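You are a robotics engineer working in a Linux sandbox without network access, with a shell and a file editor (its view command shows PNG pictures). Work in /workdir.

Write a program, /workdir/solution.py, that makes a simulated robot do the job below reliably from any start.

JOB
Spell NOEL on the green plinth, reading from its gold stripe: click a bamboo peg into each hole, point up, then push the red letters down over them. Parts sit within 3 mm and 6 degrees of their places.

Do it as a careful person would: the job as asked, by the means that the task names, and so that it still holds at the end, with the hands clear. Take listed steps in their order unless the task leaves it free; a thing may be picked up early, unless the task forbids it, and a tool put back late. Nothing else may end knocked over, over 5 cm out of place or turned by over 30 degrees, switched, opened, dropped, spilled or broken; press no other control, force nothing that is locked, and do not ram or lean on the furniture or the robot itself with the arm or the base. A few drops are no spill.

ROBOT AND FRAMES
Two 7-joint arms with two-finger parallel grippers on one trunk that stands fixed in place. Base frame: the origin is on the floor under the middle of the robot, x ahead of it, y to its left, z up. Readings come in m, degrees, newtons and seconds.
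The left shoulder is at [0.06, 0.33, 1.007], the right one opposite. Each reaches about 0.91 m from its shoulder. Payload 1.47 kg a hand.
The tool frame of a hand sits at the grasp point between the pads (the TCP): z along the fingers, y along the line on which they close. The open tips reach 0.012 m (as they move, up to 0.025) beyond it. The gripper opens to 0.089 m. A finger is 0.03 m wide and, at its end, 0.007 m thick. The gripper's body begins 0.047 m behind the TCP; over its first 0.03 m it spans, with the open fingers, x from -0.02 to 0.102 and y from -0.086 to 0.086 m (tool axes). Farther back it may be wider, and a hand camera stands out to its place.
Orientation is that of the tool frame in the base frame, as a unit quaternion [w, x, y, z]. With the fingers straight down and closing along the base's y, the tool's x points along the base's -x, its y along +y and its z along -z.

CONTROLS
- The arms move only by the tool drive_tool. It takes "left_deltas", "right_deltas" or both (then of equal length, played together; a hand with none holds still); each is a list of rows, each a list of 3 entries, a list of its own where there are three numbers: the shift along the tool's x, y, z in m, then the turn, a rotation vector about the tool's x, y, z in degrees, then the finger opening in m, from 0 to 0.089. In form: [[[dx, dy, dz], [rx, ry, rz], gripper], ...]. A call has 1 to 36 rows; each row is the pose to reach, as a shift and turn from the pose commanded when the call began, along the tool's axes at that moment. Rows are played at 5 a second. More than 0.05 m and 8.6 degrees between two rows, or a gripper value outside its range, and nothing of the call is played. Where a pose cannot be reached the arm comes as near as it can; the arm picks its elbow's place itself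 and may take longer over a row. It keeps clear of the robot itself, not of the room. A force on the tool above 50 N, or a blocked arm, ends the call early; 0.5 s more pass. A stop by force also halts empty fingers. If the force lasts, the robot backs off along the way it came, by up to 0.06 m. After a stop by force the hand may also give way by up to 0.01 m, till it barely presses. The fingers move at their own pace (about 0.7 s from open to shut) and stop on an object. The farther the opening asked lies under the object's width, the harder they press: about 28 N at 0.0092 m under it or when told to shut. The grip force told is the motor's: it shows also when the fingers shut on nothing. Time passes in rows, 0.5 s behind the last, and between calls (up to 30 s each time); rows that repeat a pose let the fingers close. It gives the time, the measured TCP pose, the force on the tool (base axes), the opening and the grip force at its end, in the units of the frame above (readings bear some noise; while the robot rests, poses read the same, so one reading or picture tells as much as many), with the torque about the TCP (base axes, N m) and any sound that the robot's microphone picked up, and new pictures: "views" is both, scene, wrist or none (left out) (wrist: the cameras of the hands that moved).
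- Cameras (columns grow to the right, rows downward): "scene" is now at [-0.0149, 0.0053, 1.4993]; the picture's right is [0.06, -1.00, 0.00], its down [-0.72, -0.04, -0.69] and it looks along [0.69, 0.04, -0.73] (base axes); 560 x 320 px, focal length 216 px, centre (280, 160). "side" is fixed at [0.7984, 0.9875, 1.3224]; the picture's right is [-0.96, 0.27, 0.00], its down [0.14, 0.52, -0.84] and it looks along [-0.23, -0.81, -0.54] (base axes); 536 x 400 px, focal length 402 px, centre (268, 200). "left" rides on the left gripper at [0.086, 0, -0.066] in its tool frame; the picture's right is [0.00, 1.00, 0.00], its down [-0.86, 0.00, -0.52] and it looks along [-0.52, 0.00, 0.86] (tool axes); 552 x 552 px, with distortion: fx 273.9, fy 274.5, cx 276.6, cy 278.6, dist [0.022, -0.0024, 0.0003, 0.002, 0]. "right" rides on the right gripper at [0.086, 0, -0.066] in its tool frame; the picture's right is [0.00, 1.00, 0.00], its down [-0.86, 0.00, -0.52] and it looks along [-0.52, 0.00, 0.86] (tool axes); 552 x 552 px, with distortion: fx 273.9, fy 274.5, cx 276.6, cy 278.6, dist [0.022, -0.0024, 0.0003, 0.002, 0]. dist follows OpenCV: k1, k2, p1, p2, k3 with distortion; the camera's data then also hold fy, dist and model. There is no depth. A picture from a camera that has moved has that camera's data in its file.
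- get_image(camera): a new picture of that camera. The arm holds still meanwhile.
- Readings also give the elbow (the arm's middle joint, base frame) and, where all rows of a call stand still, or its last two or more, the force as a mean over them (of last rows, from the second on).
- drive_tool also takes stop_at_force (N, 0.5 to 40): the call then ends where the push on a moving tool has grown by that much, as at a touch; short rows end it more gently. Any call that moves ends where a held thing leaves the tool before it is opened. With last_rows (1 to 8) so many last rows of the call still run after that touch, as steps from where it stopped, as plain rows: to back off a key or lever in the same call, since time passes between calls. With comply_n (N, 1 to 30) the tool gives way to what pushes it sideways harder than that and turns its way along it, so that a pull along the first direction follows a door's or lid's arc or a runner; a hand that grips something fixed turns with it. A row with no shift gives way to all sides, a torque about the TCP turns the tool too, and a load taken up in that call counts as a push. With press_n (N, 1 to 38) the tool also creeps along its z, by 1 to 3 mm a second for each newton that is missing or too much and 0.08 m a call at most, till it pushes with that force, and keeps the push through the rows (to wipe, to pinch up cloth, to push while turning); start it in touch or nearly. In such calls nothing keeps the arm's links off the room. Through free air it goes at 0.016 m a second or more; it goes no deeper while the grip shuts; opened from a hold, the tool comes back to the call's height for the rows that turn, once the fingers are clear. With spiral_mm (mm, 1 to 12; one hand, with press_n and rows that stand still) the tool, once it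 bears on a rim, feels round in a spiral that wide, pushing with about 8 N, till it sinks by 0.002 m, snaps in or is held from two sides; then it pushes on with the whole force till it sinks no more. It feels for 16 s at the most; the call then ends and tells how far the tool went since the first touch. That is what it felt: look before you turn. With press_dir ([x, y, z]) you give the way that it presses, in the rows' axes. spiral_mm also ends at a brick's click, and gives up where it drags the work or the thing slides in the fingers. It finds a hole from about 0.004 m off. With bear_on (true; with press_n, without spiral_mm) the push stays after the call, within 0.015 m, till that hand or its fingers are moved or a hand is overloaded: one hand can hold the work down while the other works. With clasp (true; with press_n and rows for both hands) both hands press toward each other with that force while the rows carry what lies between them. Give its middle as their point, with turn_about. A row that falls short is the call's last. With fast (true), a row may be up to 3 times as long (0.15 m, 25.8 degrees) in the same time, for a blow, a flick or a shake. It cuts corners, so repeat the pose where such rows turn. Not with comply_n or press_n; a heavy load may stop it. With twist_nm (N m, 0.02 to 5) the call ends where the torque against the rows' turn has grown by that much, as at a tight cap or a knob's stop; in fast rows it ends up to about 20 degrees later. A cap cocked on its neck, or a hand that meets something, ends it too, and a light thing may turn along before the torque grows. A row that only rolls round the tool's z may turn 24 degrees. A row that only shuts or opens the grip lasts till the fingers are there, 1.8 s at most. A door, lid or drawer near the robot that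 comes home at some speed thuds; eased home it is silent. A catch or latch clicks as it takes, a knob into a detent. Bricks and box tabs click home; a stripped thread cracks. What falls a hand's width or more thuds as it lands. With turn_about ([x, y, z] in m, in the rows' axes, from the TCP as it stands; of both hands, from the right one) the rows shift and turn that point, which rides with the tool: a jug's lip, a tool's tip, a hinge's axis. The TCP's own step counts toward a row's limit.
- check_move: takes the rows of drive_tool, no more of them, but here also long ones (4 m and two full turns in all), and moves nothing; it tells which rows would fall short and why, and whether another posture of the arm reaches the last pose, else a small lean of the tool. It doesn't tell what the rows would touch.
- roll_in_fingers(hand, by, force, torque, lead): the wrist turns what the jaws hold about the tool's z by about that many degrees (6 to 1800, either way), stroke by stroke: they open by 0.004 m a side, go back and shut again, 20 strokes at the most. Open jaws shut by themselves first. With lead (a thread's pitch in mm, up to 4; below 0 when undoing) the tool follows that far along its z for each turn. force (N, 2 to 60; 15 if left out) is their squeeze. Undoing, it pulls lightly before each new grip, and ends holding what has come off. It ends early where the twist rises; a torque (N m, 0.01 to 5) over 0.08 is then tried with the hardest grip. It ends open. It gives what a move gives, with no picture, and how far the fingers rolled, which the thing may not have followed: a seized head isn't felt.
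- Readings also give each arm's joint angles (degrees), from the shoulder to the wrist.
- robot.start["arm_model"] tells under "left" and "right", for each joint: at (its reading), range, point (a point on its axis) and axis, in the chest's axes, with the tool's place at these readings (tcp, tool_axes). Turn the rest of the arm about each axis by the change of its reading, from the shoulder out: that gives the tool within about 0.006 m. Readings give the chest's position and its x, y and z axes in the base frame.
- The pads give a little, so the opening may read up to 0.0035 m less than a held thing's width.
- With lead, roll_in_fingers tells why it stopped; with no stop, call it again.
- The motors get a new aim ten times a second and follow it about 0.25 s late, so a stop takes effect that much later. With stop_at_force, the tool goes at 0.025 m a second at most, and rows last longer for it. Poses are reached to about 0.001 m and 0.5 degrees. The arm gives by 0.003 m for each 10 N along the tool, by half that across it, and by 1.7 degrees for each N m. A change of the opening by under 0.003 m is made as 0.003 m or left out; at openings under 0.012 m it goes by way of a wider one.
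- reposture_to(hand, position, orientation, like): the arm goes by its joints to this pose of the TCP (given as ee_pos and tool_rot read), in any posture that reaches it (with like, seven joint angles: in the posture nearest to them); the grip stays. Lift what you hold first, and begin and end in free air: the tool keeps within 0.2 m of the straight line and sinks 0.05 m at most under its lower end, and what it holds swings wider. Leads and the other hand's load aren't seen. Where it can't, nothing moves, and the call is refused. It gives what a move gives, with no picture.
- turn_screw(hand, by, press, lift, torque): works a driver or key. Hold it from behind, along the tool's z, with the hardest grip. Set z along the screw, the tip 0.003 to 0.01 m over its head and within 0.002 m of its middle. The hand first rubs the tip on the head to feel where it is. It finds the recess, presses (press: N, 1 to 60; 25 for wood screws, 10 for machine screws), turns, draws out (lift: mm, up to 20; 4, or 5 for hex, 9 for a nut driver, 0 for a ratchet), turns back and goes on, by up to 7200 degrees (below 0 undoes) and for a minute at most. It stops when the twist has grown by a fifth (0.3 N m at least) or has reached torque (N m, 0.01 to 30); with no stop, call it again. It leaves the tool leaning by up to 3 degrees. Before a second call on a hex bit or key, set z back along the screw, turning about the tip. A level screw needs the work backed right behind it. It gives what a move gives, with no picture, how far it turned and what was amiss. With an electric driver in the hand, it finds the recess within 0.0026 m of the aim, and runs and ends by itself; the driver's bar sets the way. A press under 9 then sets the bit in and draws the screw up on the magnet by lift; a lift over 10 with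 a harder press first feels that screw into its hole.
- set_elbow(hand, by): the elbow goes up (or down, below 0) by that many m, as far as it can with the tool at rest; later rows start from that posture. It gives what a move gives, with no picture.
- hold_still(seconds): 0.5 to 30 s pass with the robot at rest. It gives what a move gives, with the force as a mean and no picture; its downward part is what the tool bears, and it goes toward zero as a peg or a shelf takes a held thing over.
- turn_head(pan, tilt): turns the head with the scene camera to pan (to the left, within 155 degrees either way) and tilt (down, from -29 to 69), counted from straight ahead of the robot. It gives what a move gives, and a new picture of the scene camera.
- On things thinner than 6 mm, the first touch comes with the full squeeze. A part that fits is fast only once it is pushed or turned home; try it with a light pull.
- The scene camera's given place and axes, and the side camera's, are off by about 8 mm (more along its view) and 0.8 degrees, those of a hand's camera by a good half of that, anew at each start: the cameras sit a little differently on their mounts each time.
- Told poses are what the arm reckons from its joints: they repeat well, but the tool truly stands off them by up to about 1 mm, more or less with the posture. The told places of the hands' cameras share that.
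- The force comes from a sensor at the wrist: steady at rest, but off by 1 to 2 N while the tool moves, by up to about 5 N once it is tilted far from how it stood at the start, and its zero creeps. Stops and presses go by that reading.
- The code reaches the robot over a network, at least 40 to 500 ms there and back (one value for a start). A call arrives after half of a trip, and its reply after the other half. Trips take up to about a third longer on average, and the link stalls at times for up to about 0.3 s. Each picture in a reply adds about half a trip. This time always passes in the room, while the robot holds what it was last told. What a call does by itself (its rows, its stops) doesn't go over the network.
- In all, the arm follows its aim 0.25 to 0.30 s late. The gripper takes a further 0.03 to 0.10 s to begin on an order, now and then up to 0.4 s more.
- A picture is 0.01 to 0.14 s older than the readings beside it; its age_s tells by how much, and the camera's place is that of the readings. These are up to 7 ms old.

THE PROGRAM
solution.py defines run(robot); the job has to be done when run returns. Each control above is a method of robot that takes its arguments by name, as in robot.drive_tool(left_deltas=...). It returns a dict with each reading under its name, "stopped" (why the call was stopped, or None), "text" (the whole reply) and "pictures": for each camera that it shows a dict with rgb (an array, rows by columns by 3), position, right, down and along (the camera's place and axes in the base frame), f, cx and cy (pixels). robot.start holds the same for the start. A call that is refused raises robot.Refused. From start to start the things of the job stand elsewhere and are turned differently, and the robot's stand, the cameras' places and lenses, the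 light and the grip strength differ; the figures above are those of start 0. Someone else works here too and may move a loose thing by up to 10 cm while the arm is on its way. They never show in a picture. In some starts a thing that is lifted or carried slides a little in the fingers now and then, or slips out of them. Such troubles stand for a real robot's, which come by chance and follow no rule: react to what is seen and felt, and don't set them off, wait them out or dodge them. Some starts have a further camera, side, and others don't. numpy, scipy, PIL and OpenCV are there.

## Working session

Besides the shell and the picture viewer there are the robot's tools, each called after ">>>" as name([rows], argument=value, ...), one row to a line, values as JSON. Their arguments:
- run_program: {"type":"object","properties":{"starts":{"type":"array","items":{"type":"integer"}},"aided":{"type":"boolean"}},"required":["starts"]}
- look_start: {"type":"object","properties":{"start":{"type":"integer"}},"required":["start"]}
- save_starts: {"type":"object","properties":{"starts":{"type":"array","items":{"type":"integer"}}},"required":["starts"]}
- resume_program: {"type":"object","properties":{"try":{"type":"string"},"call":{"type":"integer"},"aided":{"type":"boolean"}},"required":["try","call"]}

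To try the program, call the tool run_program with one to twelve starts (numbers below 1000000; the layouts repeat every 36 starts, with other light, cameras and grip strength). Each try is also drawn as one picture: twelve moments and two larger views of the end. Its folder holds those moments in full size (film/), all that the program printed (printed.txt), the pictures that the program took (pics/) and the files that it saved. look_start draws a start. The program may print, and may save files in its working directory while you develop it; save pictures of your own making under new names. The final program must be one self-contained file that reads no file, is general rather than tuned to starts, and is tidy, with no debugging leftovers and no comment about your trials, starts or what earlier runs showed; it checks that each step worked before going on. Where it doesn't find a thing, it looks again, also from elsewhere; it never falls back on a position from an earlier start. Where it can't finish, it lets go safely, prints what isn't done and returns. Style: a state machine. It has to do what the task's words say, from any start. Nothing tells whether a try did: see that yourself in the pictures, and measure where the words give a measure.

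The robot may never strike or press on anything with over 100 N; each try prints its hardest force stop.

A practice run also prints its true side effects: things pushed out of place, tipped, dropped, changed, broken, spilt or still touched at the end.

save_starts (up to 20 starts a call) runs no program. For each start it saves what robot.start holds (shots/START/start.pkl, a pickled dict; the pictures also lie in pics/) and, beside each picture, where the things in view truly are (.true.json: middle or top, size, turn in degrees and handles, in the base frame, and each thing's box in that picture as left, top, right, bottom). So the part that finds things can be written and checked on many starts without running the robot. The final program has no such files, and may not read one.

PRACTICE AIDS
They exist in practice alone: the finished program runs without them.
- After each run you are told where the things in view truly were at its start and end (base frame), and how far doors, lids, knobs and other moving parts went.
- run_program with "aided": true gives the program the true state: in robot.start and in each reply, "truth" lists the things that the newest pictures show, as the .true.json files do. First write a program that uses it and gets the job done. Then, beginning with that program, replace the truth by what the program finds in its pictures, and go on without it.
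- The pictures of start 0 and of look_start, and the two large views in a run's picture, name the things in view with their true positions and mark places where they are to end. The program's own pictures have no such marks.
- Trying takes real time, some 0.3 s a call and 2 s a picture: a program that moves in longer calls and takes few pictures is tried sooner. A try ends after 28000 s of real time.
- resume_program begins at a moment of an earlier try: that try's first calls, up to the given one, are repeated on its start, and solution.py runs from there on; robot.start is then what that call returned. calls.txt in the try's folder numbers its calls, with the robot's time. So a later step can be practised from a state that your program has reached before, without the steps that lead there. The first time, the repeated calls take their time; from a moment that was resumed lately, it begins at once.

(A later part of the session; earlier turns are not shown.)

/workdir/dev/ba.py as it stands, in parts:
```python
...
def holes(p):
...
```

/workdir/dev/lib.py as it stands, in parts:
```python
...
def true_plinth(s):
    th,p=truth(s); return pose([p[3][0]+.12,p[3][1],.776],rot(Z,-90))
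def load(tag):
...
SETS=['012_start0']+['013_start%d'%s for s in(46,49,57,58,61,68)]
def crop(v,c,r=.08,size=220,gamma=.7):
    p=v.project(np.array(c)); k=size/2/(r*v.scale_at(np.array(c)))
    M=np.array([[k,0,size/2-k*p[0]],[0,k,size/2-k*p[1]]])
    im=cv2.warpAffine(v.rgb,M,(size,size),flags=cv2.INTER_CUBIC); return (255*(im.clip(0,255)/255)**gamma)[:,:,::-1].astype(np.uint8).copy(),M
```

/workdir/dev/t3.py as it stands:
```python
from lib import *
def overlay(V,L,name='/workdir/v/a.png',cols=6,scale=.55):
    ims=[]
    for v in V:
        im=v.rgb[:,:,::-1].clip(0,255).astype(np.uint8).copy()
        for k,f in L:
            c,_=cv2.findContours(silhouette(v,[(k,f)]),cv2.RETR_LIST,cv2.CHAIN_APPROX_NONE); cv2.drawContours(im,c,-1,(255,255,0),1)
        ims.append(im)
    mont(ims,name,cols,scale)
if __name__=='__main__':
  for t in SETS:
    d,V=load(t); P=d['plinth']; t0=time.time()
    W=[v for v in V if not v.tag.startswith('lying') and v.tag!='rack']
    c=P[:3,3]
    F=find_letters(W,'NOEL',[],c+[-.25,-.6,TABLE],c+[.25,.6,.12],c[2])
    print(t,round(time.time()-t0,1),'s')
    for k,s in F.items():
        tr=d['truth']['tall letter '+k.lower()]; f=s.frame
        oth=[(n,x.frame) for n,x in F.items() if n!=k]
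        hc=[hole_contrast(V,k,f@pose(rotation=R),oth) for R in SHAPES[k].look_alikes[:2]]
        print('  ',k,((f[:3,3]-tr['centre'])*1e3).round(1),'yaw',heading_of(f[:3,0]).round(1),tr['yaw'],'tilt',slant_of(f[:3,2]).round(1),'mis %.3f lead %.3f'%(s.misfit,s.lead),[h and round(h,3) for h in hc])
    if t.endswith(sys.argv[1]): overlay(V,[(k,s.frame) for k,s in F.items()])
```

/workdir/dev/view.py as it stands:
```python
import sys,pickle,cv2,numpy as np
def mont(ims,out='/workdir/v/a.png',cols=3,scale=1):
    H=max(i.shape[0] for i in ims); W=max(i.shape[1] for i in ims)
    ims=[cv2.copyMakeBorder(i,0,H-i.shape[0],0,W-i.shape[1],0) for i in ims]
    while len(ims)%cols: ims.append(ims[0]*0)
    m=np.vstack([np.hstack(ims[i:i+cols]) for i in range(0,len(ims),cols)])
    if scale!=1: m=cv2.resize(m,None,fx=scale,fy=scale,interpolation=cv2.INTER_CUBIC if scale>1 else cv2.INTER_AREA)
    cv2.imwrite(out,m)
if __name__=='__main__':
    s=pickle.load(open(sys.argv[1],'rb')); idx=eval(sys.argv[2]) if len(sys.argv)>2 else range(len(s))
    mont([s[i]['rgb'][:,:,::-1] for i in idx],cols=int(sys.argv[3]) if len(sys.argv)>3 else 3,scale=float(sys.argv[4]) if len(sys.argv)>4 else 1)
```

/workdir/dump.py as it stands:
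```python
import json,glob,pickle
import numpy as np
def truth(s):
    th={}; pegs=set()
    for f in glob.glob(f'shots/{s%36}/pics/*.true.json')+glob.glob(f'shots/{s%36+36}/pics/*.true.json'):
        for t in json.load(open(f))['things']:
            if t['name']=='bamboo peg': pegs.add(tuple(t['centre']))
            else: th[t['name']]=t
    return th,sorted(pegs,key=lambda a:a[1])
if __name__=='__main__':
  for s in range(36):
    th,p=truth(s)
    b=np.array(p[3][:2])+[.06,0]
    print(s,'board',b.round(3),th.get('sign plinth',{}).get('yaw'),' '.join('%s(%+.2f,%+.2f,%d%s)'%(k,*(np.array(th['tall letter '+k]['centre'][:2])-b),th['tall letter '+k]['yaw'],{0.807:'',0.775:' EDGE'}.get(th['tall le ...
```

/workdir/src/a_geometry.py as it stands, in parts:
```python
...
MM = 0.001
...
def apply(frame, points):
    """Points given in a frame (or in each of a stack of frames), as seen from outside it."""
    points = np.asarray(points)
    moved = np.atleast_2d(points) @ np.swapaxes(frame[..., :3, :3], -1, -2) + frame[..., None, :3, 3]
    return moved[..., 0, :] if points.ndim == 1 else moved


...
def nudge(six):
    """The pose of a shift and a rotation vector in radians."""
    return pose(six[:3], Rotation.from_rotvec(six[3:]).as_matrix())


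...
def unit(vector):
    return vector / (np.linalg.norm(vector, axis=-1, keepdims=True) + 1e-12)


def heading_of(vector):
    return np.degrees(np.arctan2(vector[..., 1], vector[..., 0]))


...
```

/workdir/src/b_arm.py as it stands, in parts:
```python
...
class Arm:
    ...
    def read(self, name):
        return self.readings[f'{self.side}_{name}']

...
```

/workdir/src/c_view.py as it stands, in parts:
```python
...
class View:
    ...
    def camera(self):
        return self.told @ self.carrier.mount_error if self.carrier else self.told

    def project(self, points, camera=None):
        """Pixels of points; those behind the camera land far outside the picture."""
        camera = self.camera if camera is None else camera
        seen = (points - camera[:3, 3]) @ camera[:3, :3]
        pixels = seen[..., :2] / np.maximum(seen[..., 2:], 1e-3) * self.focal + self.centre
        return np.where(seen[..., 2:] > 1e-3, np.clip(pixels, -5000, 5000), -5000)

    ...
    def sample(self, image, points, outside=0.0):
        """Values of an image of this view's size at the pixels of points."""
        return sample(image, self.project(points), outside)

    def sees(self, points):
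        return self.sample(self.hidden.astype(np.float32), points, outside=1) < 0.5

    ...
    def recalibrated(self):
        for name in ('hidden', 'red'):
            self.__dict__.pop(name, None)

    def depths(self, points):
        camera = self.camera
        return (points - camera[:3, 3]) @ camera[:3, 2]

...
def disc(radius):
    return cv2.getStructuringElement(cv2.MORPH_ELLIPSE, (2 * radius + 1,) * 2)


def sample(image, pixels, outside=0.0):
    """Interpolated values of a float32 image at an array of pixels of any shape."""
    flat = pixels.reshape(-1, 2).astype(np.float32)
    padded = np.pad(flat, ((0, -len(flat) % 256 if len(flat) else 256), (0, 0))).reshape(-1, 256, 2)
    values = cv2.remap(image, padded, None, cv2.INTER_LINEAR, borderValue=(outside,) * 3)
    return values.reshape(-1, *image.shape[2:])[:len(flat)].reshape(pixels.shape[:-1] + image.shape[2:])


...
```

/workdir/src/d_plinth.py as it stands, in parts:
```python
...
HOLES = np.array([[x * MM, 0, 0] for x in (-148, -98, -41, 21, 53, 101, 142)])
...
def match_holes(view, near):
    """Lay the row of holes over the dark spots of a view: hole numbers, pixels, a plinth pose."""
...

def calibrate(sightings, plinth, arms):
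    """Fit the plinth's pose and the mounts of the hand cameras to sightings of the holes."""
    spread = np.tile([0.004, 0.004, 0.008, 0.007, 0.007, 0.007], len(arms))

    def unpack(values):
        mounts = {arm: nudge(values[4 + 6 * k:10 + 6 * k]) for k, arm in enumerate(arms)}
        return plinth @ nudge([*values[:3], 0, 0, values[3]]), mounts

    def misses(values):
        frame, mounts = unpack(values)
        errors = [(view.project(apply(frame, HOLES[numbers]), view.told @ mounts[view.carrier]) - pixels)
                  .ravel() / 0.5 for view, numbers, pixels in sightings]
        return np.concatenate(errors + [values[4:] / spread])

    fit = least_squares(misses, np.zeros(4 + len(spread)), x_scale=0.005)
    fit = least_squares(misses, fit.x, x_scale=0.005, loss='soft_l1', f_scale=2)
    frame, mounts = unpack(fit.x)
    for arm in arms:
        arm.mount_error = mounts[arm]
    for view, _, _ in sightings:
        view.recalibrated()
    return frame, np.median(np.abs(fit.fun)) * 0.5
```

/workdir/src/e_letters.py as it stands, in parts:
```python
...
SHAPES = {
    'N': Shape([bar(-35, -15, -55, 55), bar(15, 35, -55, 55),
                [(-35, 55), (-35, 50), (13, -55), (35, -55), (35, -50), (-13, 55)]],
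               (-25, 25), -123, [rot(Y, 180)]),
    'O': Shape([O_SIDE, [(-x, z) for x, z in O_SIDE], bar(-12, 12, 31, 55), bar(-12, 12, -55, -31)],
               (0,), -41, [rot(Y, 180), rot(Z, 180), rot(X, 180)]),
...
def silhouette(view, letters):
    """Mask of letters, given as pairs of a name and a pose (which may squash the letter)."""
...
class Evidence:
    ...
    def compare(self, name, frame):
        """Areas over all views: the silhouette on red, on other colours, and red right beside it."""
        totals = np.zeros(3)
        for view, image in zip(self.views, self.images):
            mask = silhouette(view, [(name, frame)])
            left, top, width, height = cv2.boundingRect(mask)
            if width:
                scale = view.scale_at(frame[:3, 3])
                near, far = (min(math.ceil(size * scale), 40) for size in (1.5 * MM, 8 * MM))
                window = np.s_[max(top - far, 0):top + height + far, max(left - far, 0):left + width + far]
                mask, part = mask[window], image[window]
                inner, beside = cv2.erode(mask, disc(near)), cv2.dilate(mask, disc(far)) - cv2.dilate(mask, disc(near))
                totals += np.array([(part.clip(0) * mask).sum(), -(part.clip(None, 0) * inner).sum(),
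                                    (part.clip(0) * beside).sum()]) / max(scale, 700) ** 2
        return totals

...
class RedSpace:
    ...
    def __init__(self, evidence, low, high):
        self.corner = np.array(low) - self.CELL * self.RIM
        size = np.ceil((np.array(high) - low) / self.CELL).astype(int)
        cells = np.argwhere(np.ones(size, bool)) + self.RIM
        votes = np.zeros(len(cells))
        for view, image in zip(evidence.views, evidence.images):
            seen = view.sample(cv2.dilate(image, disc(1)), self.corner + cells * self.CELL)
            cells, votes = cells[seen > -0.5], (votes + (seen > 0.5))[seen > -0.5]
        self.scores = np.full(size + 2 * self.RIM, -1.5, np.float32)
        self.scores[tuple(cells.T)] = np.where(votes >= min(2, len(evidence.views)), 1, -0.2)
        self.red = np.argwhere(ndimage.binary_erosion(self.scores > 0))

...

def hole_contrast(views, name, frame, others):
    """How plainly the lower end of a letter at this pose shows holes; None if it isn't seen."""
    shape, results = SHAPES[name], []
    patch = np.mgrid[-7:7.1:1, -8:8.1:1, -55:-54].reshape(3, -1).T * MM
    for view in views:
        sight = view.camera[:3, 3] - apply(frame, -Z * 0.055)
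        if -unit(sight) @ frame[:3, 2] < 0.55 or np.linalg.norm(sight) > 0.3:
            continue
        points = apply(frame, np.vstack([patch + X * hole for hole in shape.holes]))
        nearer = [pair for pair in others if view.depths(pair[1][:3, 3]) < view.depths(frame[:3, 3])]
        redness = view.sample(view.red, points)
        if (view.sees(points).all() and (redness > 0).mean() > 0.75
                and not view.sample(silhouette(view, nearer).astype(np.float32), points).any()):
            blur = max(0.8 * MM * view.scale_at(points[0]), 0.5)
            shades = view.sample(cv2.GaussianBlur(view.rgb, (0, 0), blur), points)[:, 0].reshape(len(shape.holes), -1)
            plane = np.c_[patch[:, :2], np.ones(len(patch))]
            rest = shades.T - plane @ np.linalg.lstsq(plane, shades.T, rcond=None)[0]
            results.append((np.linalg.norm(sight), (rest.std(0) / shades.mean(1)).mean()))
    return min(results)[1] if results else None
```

View /workdir/v/a.png

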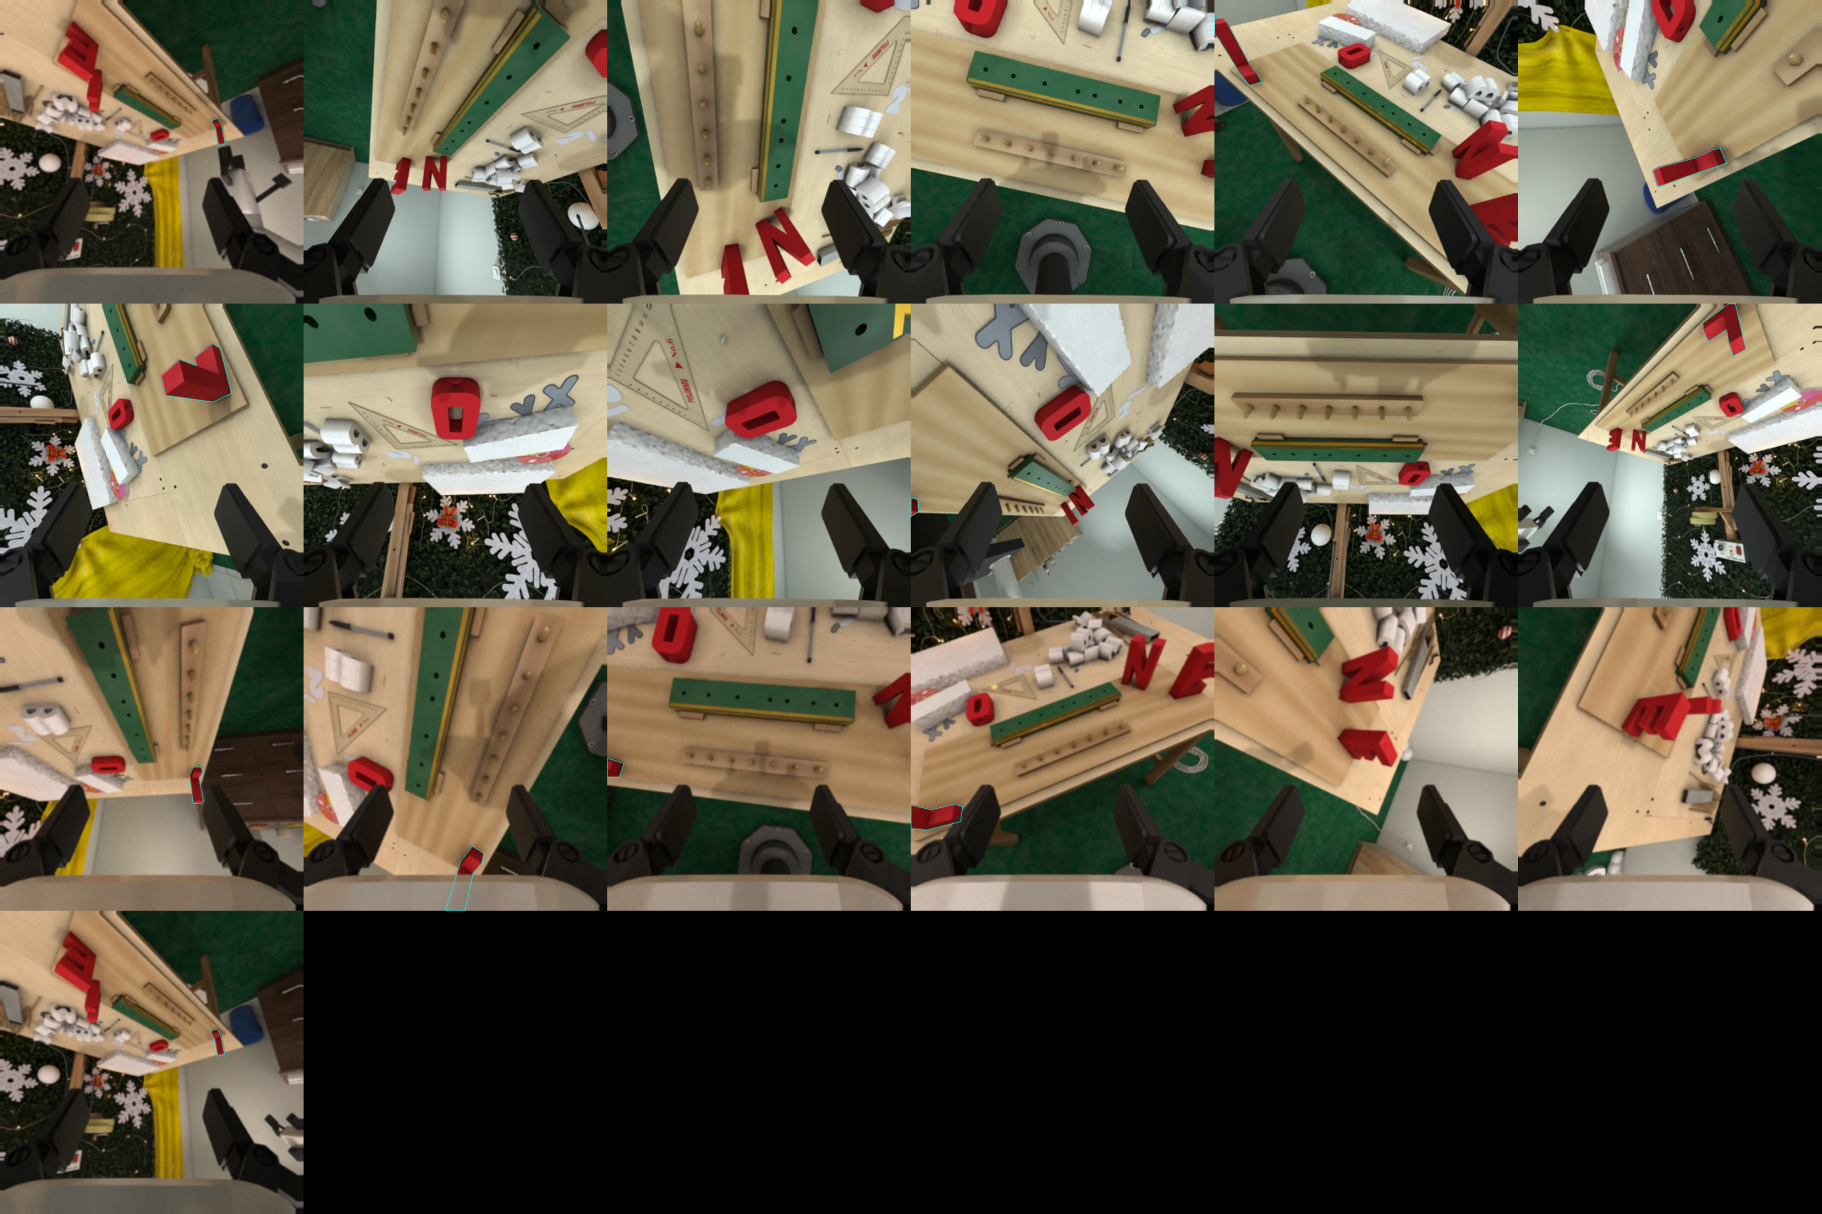

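```bash
cd /workdir && python3 - <<'E'
s=open('src/e_letters.py').read()
s=s.replace("near, far = (min(math.ceil(size * scale), 40) for size in (1.5 * MM, 8 * MM))","near, far = (min(round(size * scale + 1.2), 40) for size in (1.5 * MM, 8 * MM))")
s=s.replace("""            seen = view.sample(cv2.dilate(image, disc(1)), self.corner + cells * self.CELL)""","""            seen = view.sample(cv2.dilate(image, disc(2)), self.corner + cells * self.CELL)""")
open('src/e_letters.py','w').write(s)
s=open('src/d_plinth.py').read()
a=s.index('def calibrate')
s=s[:a]+'''def calibrate(sightings, plinth, arms):
    """Fit the plinth's pose and the mounts of the hand cameras to sightings of the holes.

    Each picture may also have been taken a little off the pose that its arm reckoned.
    """
    spread = np.r_[np.tile([0.004, 0.004, 0.008, 0.007, 0.007, 0.007], len(arms)),
                   np.tile([0.0005] * 3 + [0.001] * 3, len(sightings))]

    def unpack(values):
        errors = [nudge(six) for six in values[4:].reshape(-1, 6)]
        return plinth @ nudge([*values[:3], 0, 0, values[3]]), dict(zip(arms, errors)), errors[len(arms):]

    def misses(values):
        frame, mounts, strays = unpack(values)
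        gaps = [view.project(apply(frame, HOLES[numbers]), view.told @ mounts[view.carrier] @ stray) - pixels
                for (view, numbers, pixels), stray in zip(sightings, strays)]
        return np.r_[np.vstack(gaps).ravel() / 0.25, values[4:] / spread]

    fit = least_squares(misses, np.zeros(4 + len(spread)), x_scale=0.005)
    fit = least_squares(misses, fit.x, x_scale=0.005, loss='soft_l1', f_scale=3, max_nfev=8)
    frame, mounts, _ = unpack(fit.x)
    for arm in arms:
        arm.mount_error = mounts[arm]
    for view, _, _ in sightings:
        view.recalibrated()
    return frame, 0.25 * np.median(np.abs(fit.fun[:-len(spread)]))


'''
open('src/d_plinth.py','w').write(s)
s=open('dev/t3.py').read()
s=s.replace("    W=[v","""    S=[(v,*m[:2]) for v in V if v.tag in('cal','side') and (m:=match_holes(v,P))]; P,res=calibrate(S,P,list({v.carrier for v in V})); [v.recalibrated() for v in V]; print('cal',((P[:3,3]-true_plinth(int(t.split('start')[1]))[:3,3])*1e3).round(1),heading_of(P[:3,0]).round(2),res.round(2),round(time.time()-t0,1)); t0=time.time()
    W=[v""")
s=s.replace("[h and round(h,3) for h in hc]","[h and round(float(h),3) for h in hc]")
open('dev/t3.py','w').write(s)
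E
cd dev; python3 t3.py 68
```

```text
cal [-0.2 -0.3 -0.9] -90.03 0.06 0.3
012_start0 6.2 s
   N [ 0.2 -0.5 -1. ] yaw 5.9 6.0 tilt 0.3 mis 0.005 lead 0.148 [None, 0.02]
   O [-0.2  0.2 -0.9] yaw 176.8 178.0 tilt 0.2 mis 0.000 lead 0.145 [None, 0.006]
   E [ 0.7 -1.2 -0.7] yaw 158.0 -15.0 tilt 89.9 mis 0.016 lead 0.232 [0.117, 0.012]
   L [-0.5  0.2 -0.5] yaw -164.5 -164.0 tilt 91.2 mis 0.013 lead 0.138 [0.16]
cal [-0.2 -0.6 -1. ] -90.01 0.06 0.4
013_start46 5.8 s
   E [ 0.1 -0.9 -0.7] yaw 60.5 60.0 tilt 0.1 mis 0.000 lead 0.097 [None, 0.005]
   L [-0.  -0.2 -1. ] yaw -87.5 -88.0 tilt 0.1 mis 0.000 lead 0.582 [None]
   N [ 0.  -0.4 -0.8] yaw -88.2 92.0 tilt 89.4 mis 0.007 lead 0.123 [None, 0.133]
   O [ 0.6  0.8 -1.2] yaw 113.1 -68.0 tilt 89.2 mis 0.007 lead 1.000 [None, 0.129]
cal [-1.2  1.5  0.8] -89.84 0.07 0.4
013_start49 9.6 s
   O [-1.1  0.8  1.2] yaw 105.6 -74.0 tilt 0.0 mis 0.001 lead 0.136 [None, 0.078]
   L [-1.1  1.5  1.1] yaw -22.5 -23.0 tilt 0.1 mis 0.003 lead 1.000 [None]
   N [0.8 0.8 1.4] yaw 0.6 179.0 tilt 87.7 mis 0.016 lead 0.031 [0.043, 0.18]
   E [1.2 0.4 1.2] yaw 164.3 165.0 tilt 90.0 mis 0.009 lead 0.166 [0.169, 0.012]
cal [-0.2 -1.   0.2] -90.05 0.06 0.4
013_start57 5.0 s
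   E [-0.1 -0.9  0.2] yaw 89.0 89.0 tilt 0.4 mis 0.000 lead 0.076 [None, 0.03]
   O [-0.4 -0.8  0.2] yaw 55.9 56.0 tilt 0.2 mis 0.000 lead 0.133 [None, 0.005]
   N [-0.5 -0.6  0.5] yaw -96.2 -98.0 tilt 0.3 mis 0.002 lead 0.044 [None, 0.009]
   L [ 0.1 -0.6  0. ] yaw -79.9 -79.0 tilt 0.2 mis 0.000 lead 0.767 [None]
cal [-0.2 -0.7  0.3] -90.19 0.07 0.4
013_start58 3.4 s
   N [-0.8 -0.2  0.1] yaw -149.6 -150.0 tilt 0.2 mis 0.001 lead 0.148 [None, None]
   E [-1.3 -0.2  0.1] yaw -97.8 -99.0 tilt 0.3 mis 0.001 lead 0.108 [None, 0.004]
   L [ 0.7 -0.6  0.6] yaw -99.1 -99.0 tilt 0.0 mis 0.001 lead 0.665 [None]
   O [ 0.  -0.9  0.3] yaw -95.1 84.0 tilt 89.3 mis 0.001 lead 0.391 [None, 0.13]
cal [-0.  -0.5 -0.3] -89.99 0.06 0.4
013_start61 4.5 s
   N [ 0.1 -0.8 -0.2] yaw 3.9 4.0 tilt 0.3 mis 0.002 lead 0.071 [None, None]
   L [ 0.1 -0.4 -0.2] yaw 88.4 88.0 tilt 0.2 mis 0.000 lead 0.474 [None]
   O [-0.4 -0.2 -0.5] yaw -24.5 -94.0 tilt 90.0 mis 0.002 lead 1.000 [0.144, 0.01]
   E [ 1.3 -0.7 -0.6] yaw -13.8 -14.0 tilt 89.4 mis 0.004 lead 0.260 [0.021, 0.176]
cal [-1.2 -0.8  0.8] -90.05 0.06 0.4
013_start68 5.1 s
   N [-1.1 -0.5  0.9] yaw 95.0 95.0 tilt 0.3 mis 0.001 lead 0.051 [None, 0.007]
   E [-1.2  0.4  1. ] yaw 56.4 57.0 tilt 0.1 mis 0.002 lead 0.205 [None, None]
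   L [-0.9 -0.6  1.1] yaw 155.1 155.0 tilt 0.0 mis 0.033 lead 1.000 [None]
   O [-0.5  0.1  1. ] yaw -2.4 -1.0 tilt 91.1 mis 0.000 lead 0.215 [0.159, 0.016]
```

```bash
cd /workdir && python3 - <<'E'
s=open('src/e_letters.py').read()
a=s.index('def hole_contrast')
s=s[:a]+'''def hole_contrast(views, name, frame, others):
    """How plainly the lower end of a letter at this pose shows holes; None if it isn't seen."""
    patch, results = np.moveaxis(np.mgrid[-8:9, -10:11, -52:-51][..., 0], 0, 2) * MM, []
    for view in views:
        sight = view.camera[:3, 3] - apply(frame, -Z * 0.055)
        if -unit(sight) @ frame[:3, 2] < 0.55 or np.linalg.norm(sight) > 0.3:
            continue
        nearer = [pair for pair in others if view.depths(pair[1][:3, 3]) < view.depths(frame[:3, 3])]
        screen = silhouette(view, nearer).astype(np.float32)
        colour = cv2.GaussianBlur(view.rgb[..., 0] - view.rgb[..., 1], (0, 0), 0.7)
        dips = []
        for hole in SHAPES[name].holes:
            points = apply(frame, patch + X * hole)
            if (view.sees(points).all() and (view.sample(view.red, points) > 0).mean() > 0.6
                    and not view.sample(screen, points).any()):
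                shades = view.sample(colour, points)
                dips.append((1 - shades / ndimage.grey_closing(shades, 13).clip(5))[4:-4, 5:-5].max())
        if dips:
            results.append((np.linalg.norm(sight), np.mean(dips)))
    return min(results)[1] if results else None


'''
open('src/e_letters.py','w').write(s)
E
cd dev; python3 t3.py xx | grep -v cal | awk '{print $1,$(NF-1),$NF}' | tr '\n' ' '
cat > t5.py <<'E'
from lib import *
ims=[]
for t in SETS:
    d,V=load(t); c=d['plinth'][:3,3]+[-.12,0,0]
    for v in [v for v in V if v.tag=='rack']+[v for v in V if v.tag=='cal'][6:7]:
        im,_=crop(v,c,r=.1,size=300,gamma=.8); ims.append(im)
        g=np.log(v.rgb+4); v.rgb=np.repeat(((g[...,1]-g[...,2])*260).clip(0,255)[...,None],3,2); ims.append(crop(v,c,r=.1,size=300,gamma=1)[0])
mont(ims[:24],cols=6)
E
python3 t5.py
```

```text
012_start0 5.8 s N [None, 0.034] O [None, 0.027] E [0.696, 0.031] L 0.138 [0.734] 013_start46 5.2 s E [None, 0.023] L 0.582 [None] N [None, 0.742] O [None, 0.444] 013_start49 8.9 s O [None, 0.175] L 1.000 [None] N [0.035, 0.725] E [0.747, 0.028] 013_start57 4.5 s E [None, 0.043] O [None, 0.035] N [None, 0.037] L 0.767 [None] 013_start58 3.2 s N [None, None] E [None, 0.017] L 0.665 [None] O [None, 0.536] 013_start61 4.2 s N [None, 0.042] L 0.473 [None] O [0.616, 0.054] E [0.027, 0.802] 013_start68 4.1 s N [None, 0.05] E [None, None] L 1.000 [None] O [0.459, 0.025] 
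```

View /workdir/v/a.png

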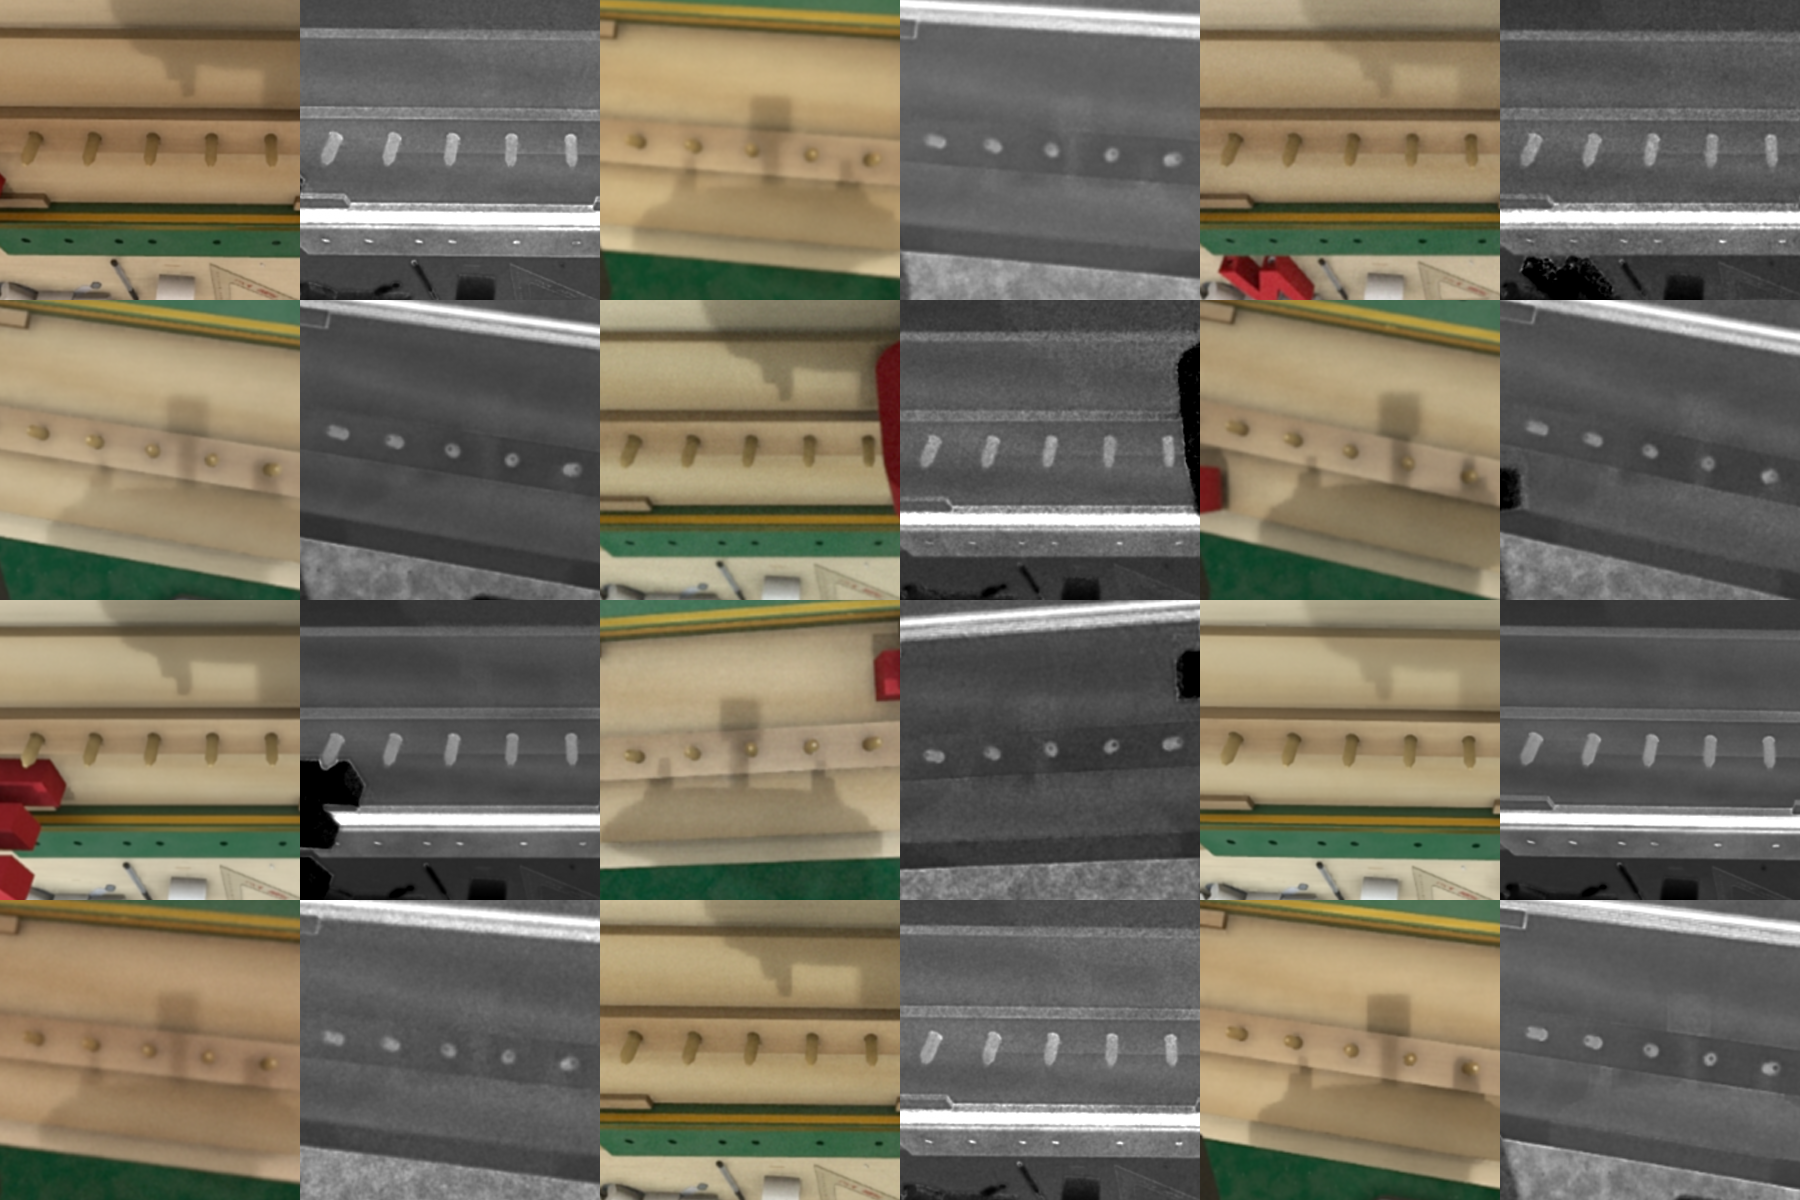

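```bash
cd /workdir && df -h . | tail -1; du -sh runs; ls runs/013_start46 runs/013_start46/pics | head -20; cat > dev/t6.py <<'E'
from lib import *
for t in SETS:
    d,V=load(t); P=d['plinth']
    for v in [v for v in V if v.tag=='rack']+[v for v in V if v.tag=='cal'][2::4]:
        g=np.log(v.rgb+4); y=(np.minimum(g[...,0],g[...,1])-g[...,2]).astype(np.float32)
        f=lambda pts:(lambda a:np.nanpercentile(a,[15,50,85]).round(2))(v.sample(y,apply(P,np.array(pts)*MM),np.nan))
        xs=range(-120,121,40)
        print(t[-2:],v.tag[:3],'wood',np.median(y[v.wood]).round(2),'peg',f([(x,-120,z) for x in xs for z in(-4,0,4)]),'board',f([(x,yy,-24) for x in xs for yy in(-160,-70,-60)]),'table',f([(x,yy,-36) for x in xs for yy in(90,100)]),'gold',f([(x,-25,0) for x in xs]),'white',np.nanpercentile(y[(v.rgb.min(2)>110)],3).round(2) if (v.rgb.min(2)>110).any() else None)
E
cd dev; python3 t6.py
```

```text
/dev/vda        252G  2.0G   80G   3% /
427M	runs
runs/013_start46:
calls.txt
film
film.png
pics
printed.txt
shots.pkl
solution.py

runs/013_start46/pics:
000_left.json
000_left.png
000_right.json
000_right.png
000_scene.json
000_scene.png
000_side.json
000_side.png
003_right.json
003_right.png
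t0 rac wood 0.37 peg [0.53 0.62 0.66] board [0.36 0.37 0.39] table [-0.04  0.15  0.26] gold [0.82 0.9  1.  ] white 0.04
t0 cal wood 0.3 peg [0.52 0.57 0.62] board [0.35 0.37 0.38] table [0.26 0.26 0.27] gold [1.11 1.12 1.19] white 0.05
t0 cal wood 0.3 peg [0.54 0.57 0.6 ] board [0.37 0.38 0.4 ] table [0.27 0.27 0.28] gold [1.08 1.09 1.12] white 0.08
46 rac wood 0.33 peg [0.48 0.57 0.61] board [0.3  0.31 0.34] table [-0.16  0.04  0.21] gold [0.69 0.71 0.85] white -0.0
46 cal wood 0.28 peg [0.44 0.51 0.53] board [0.29 0.3  0.33] table [0.19 0.2  0.21] gold [1.02 1.04 1.1 ] white 0.01
46 cal wood 0.27 peg [0.44 0.47 0.51] board [0.27 0.28 0.3 ] table [0.18 0.18 0.19] gold [1.02 1.04 1.08] white -0.02
49 rac wood 0.32 peg [0.45 0.56 0.61] board [0.28 0.31 0.33] table [-0.24  0.    0.14] gold [0.49 0.61 0.7 ] white -0.03
49 cal wood 0.29 peg [0.45 0.49 0.53] board [0.29 0.32 0.34] table [0.2  0.2  0.21] gold [0.99 1.03 1.03] white -0.03
49 cal wood 0.29 peg [0.45 0.49 0.53] board [0.29 0.31 0.33] table [0.2  0.2  0.21] gold [1.02 1.05 1.05] white 0.01
57 rac wood 0.29 peg [0.43 0.52 0.54] board [0.25 0.27 0.29] table [-0.08  0.05  0.17] gold [0.68 0.71 0.74] white -0.05
57 cal wood 0.24 peg [0.43 0.47 0.52] board [0.25 0.27 0.28] table [0.16 0.17 0.17] gold [0.98 1.01 1.04] white -0.04
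57 cal wood 0.24 peg [0.45 0.47 0.51] board [0.25 0.26 0.3 ] table [0.17 0.17 0.18] gold [0.98 1.01 1.04] white -0.03
58 rac wood 0.3 peg [0.45 0.55 0.57] board [0.27 0.29 0.31] table [-0.22 -0.01  0.17] gold [0.72 0.75 0.81] white -0.05
58 cal wood 0.27 peg [0.44 0.48 0.51] board [0.26 0.28 0.3 ] table [0.17 0.18 0.18] gold [0.99 1.01 1.03] white -0.02
58 cal wood 0.31 peg [0.45 0.52 0.57] board [0.32 0.34 0.37] table [0.23 0.24 0.24] gold [1.07 1.07 1.09] white 0.05
61 rac wood 0.37 peg [0.5  0.59 0.66] board [0.35 0.36 0.38] table [-0.01  0.12  0.25] gold [0.8  0.83 0.9 ] white 0.04
61 cal wood 0.33 peg [0.51 0.54 0.59] board [0.34 0.36 0.38] table [0.24 0.25 0.25] gold [1.11 1.13 1.18] white 0.05
61 cal wood 0.3 peg [0.45 0.53 0.56] board [0.33 0.35 0.38] table [0.23 0.24 0.25] gold [1.08 1.1  1.12] white 0.05
68 rac wood 0.32 peg [0.47 0.57 0.59] board [0.1  0.31 0.33] table [-0.19  0.14  0.19] gold [0.04 0.74 0.79] white -0.01
68 cal wood 0.28 peg [0.44 0.49 0.56] board [0.08 0.3  0.32] table [0.19 0.19 0.19] gold [0.71 1.04 1.07] white 0.0
68 cal wood 0.28 peg [0.48 0.52 0.54] board [0.07 0.31 0.33] table [0.2  0.2  0.21] gold [-0.08  1.01  1.02] white 0.01
```

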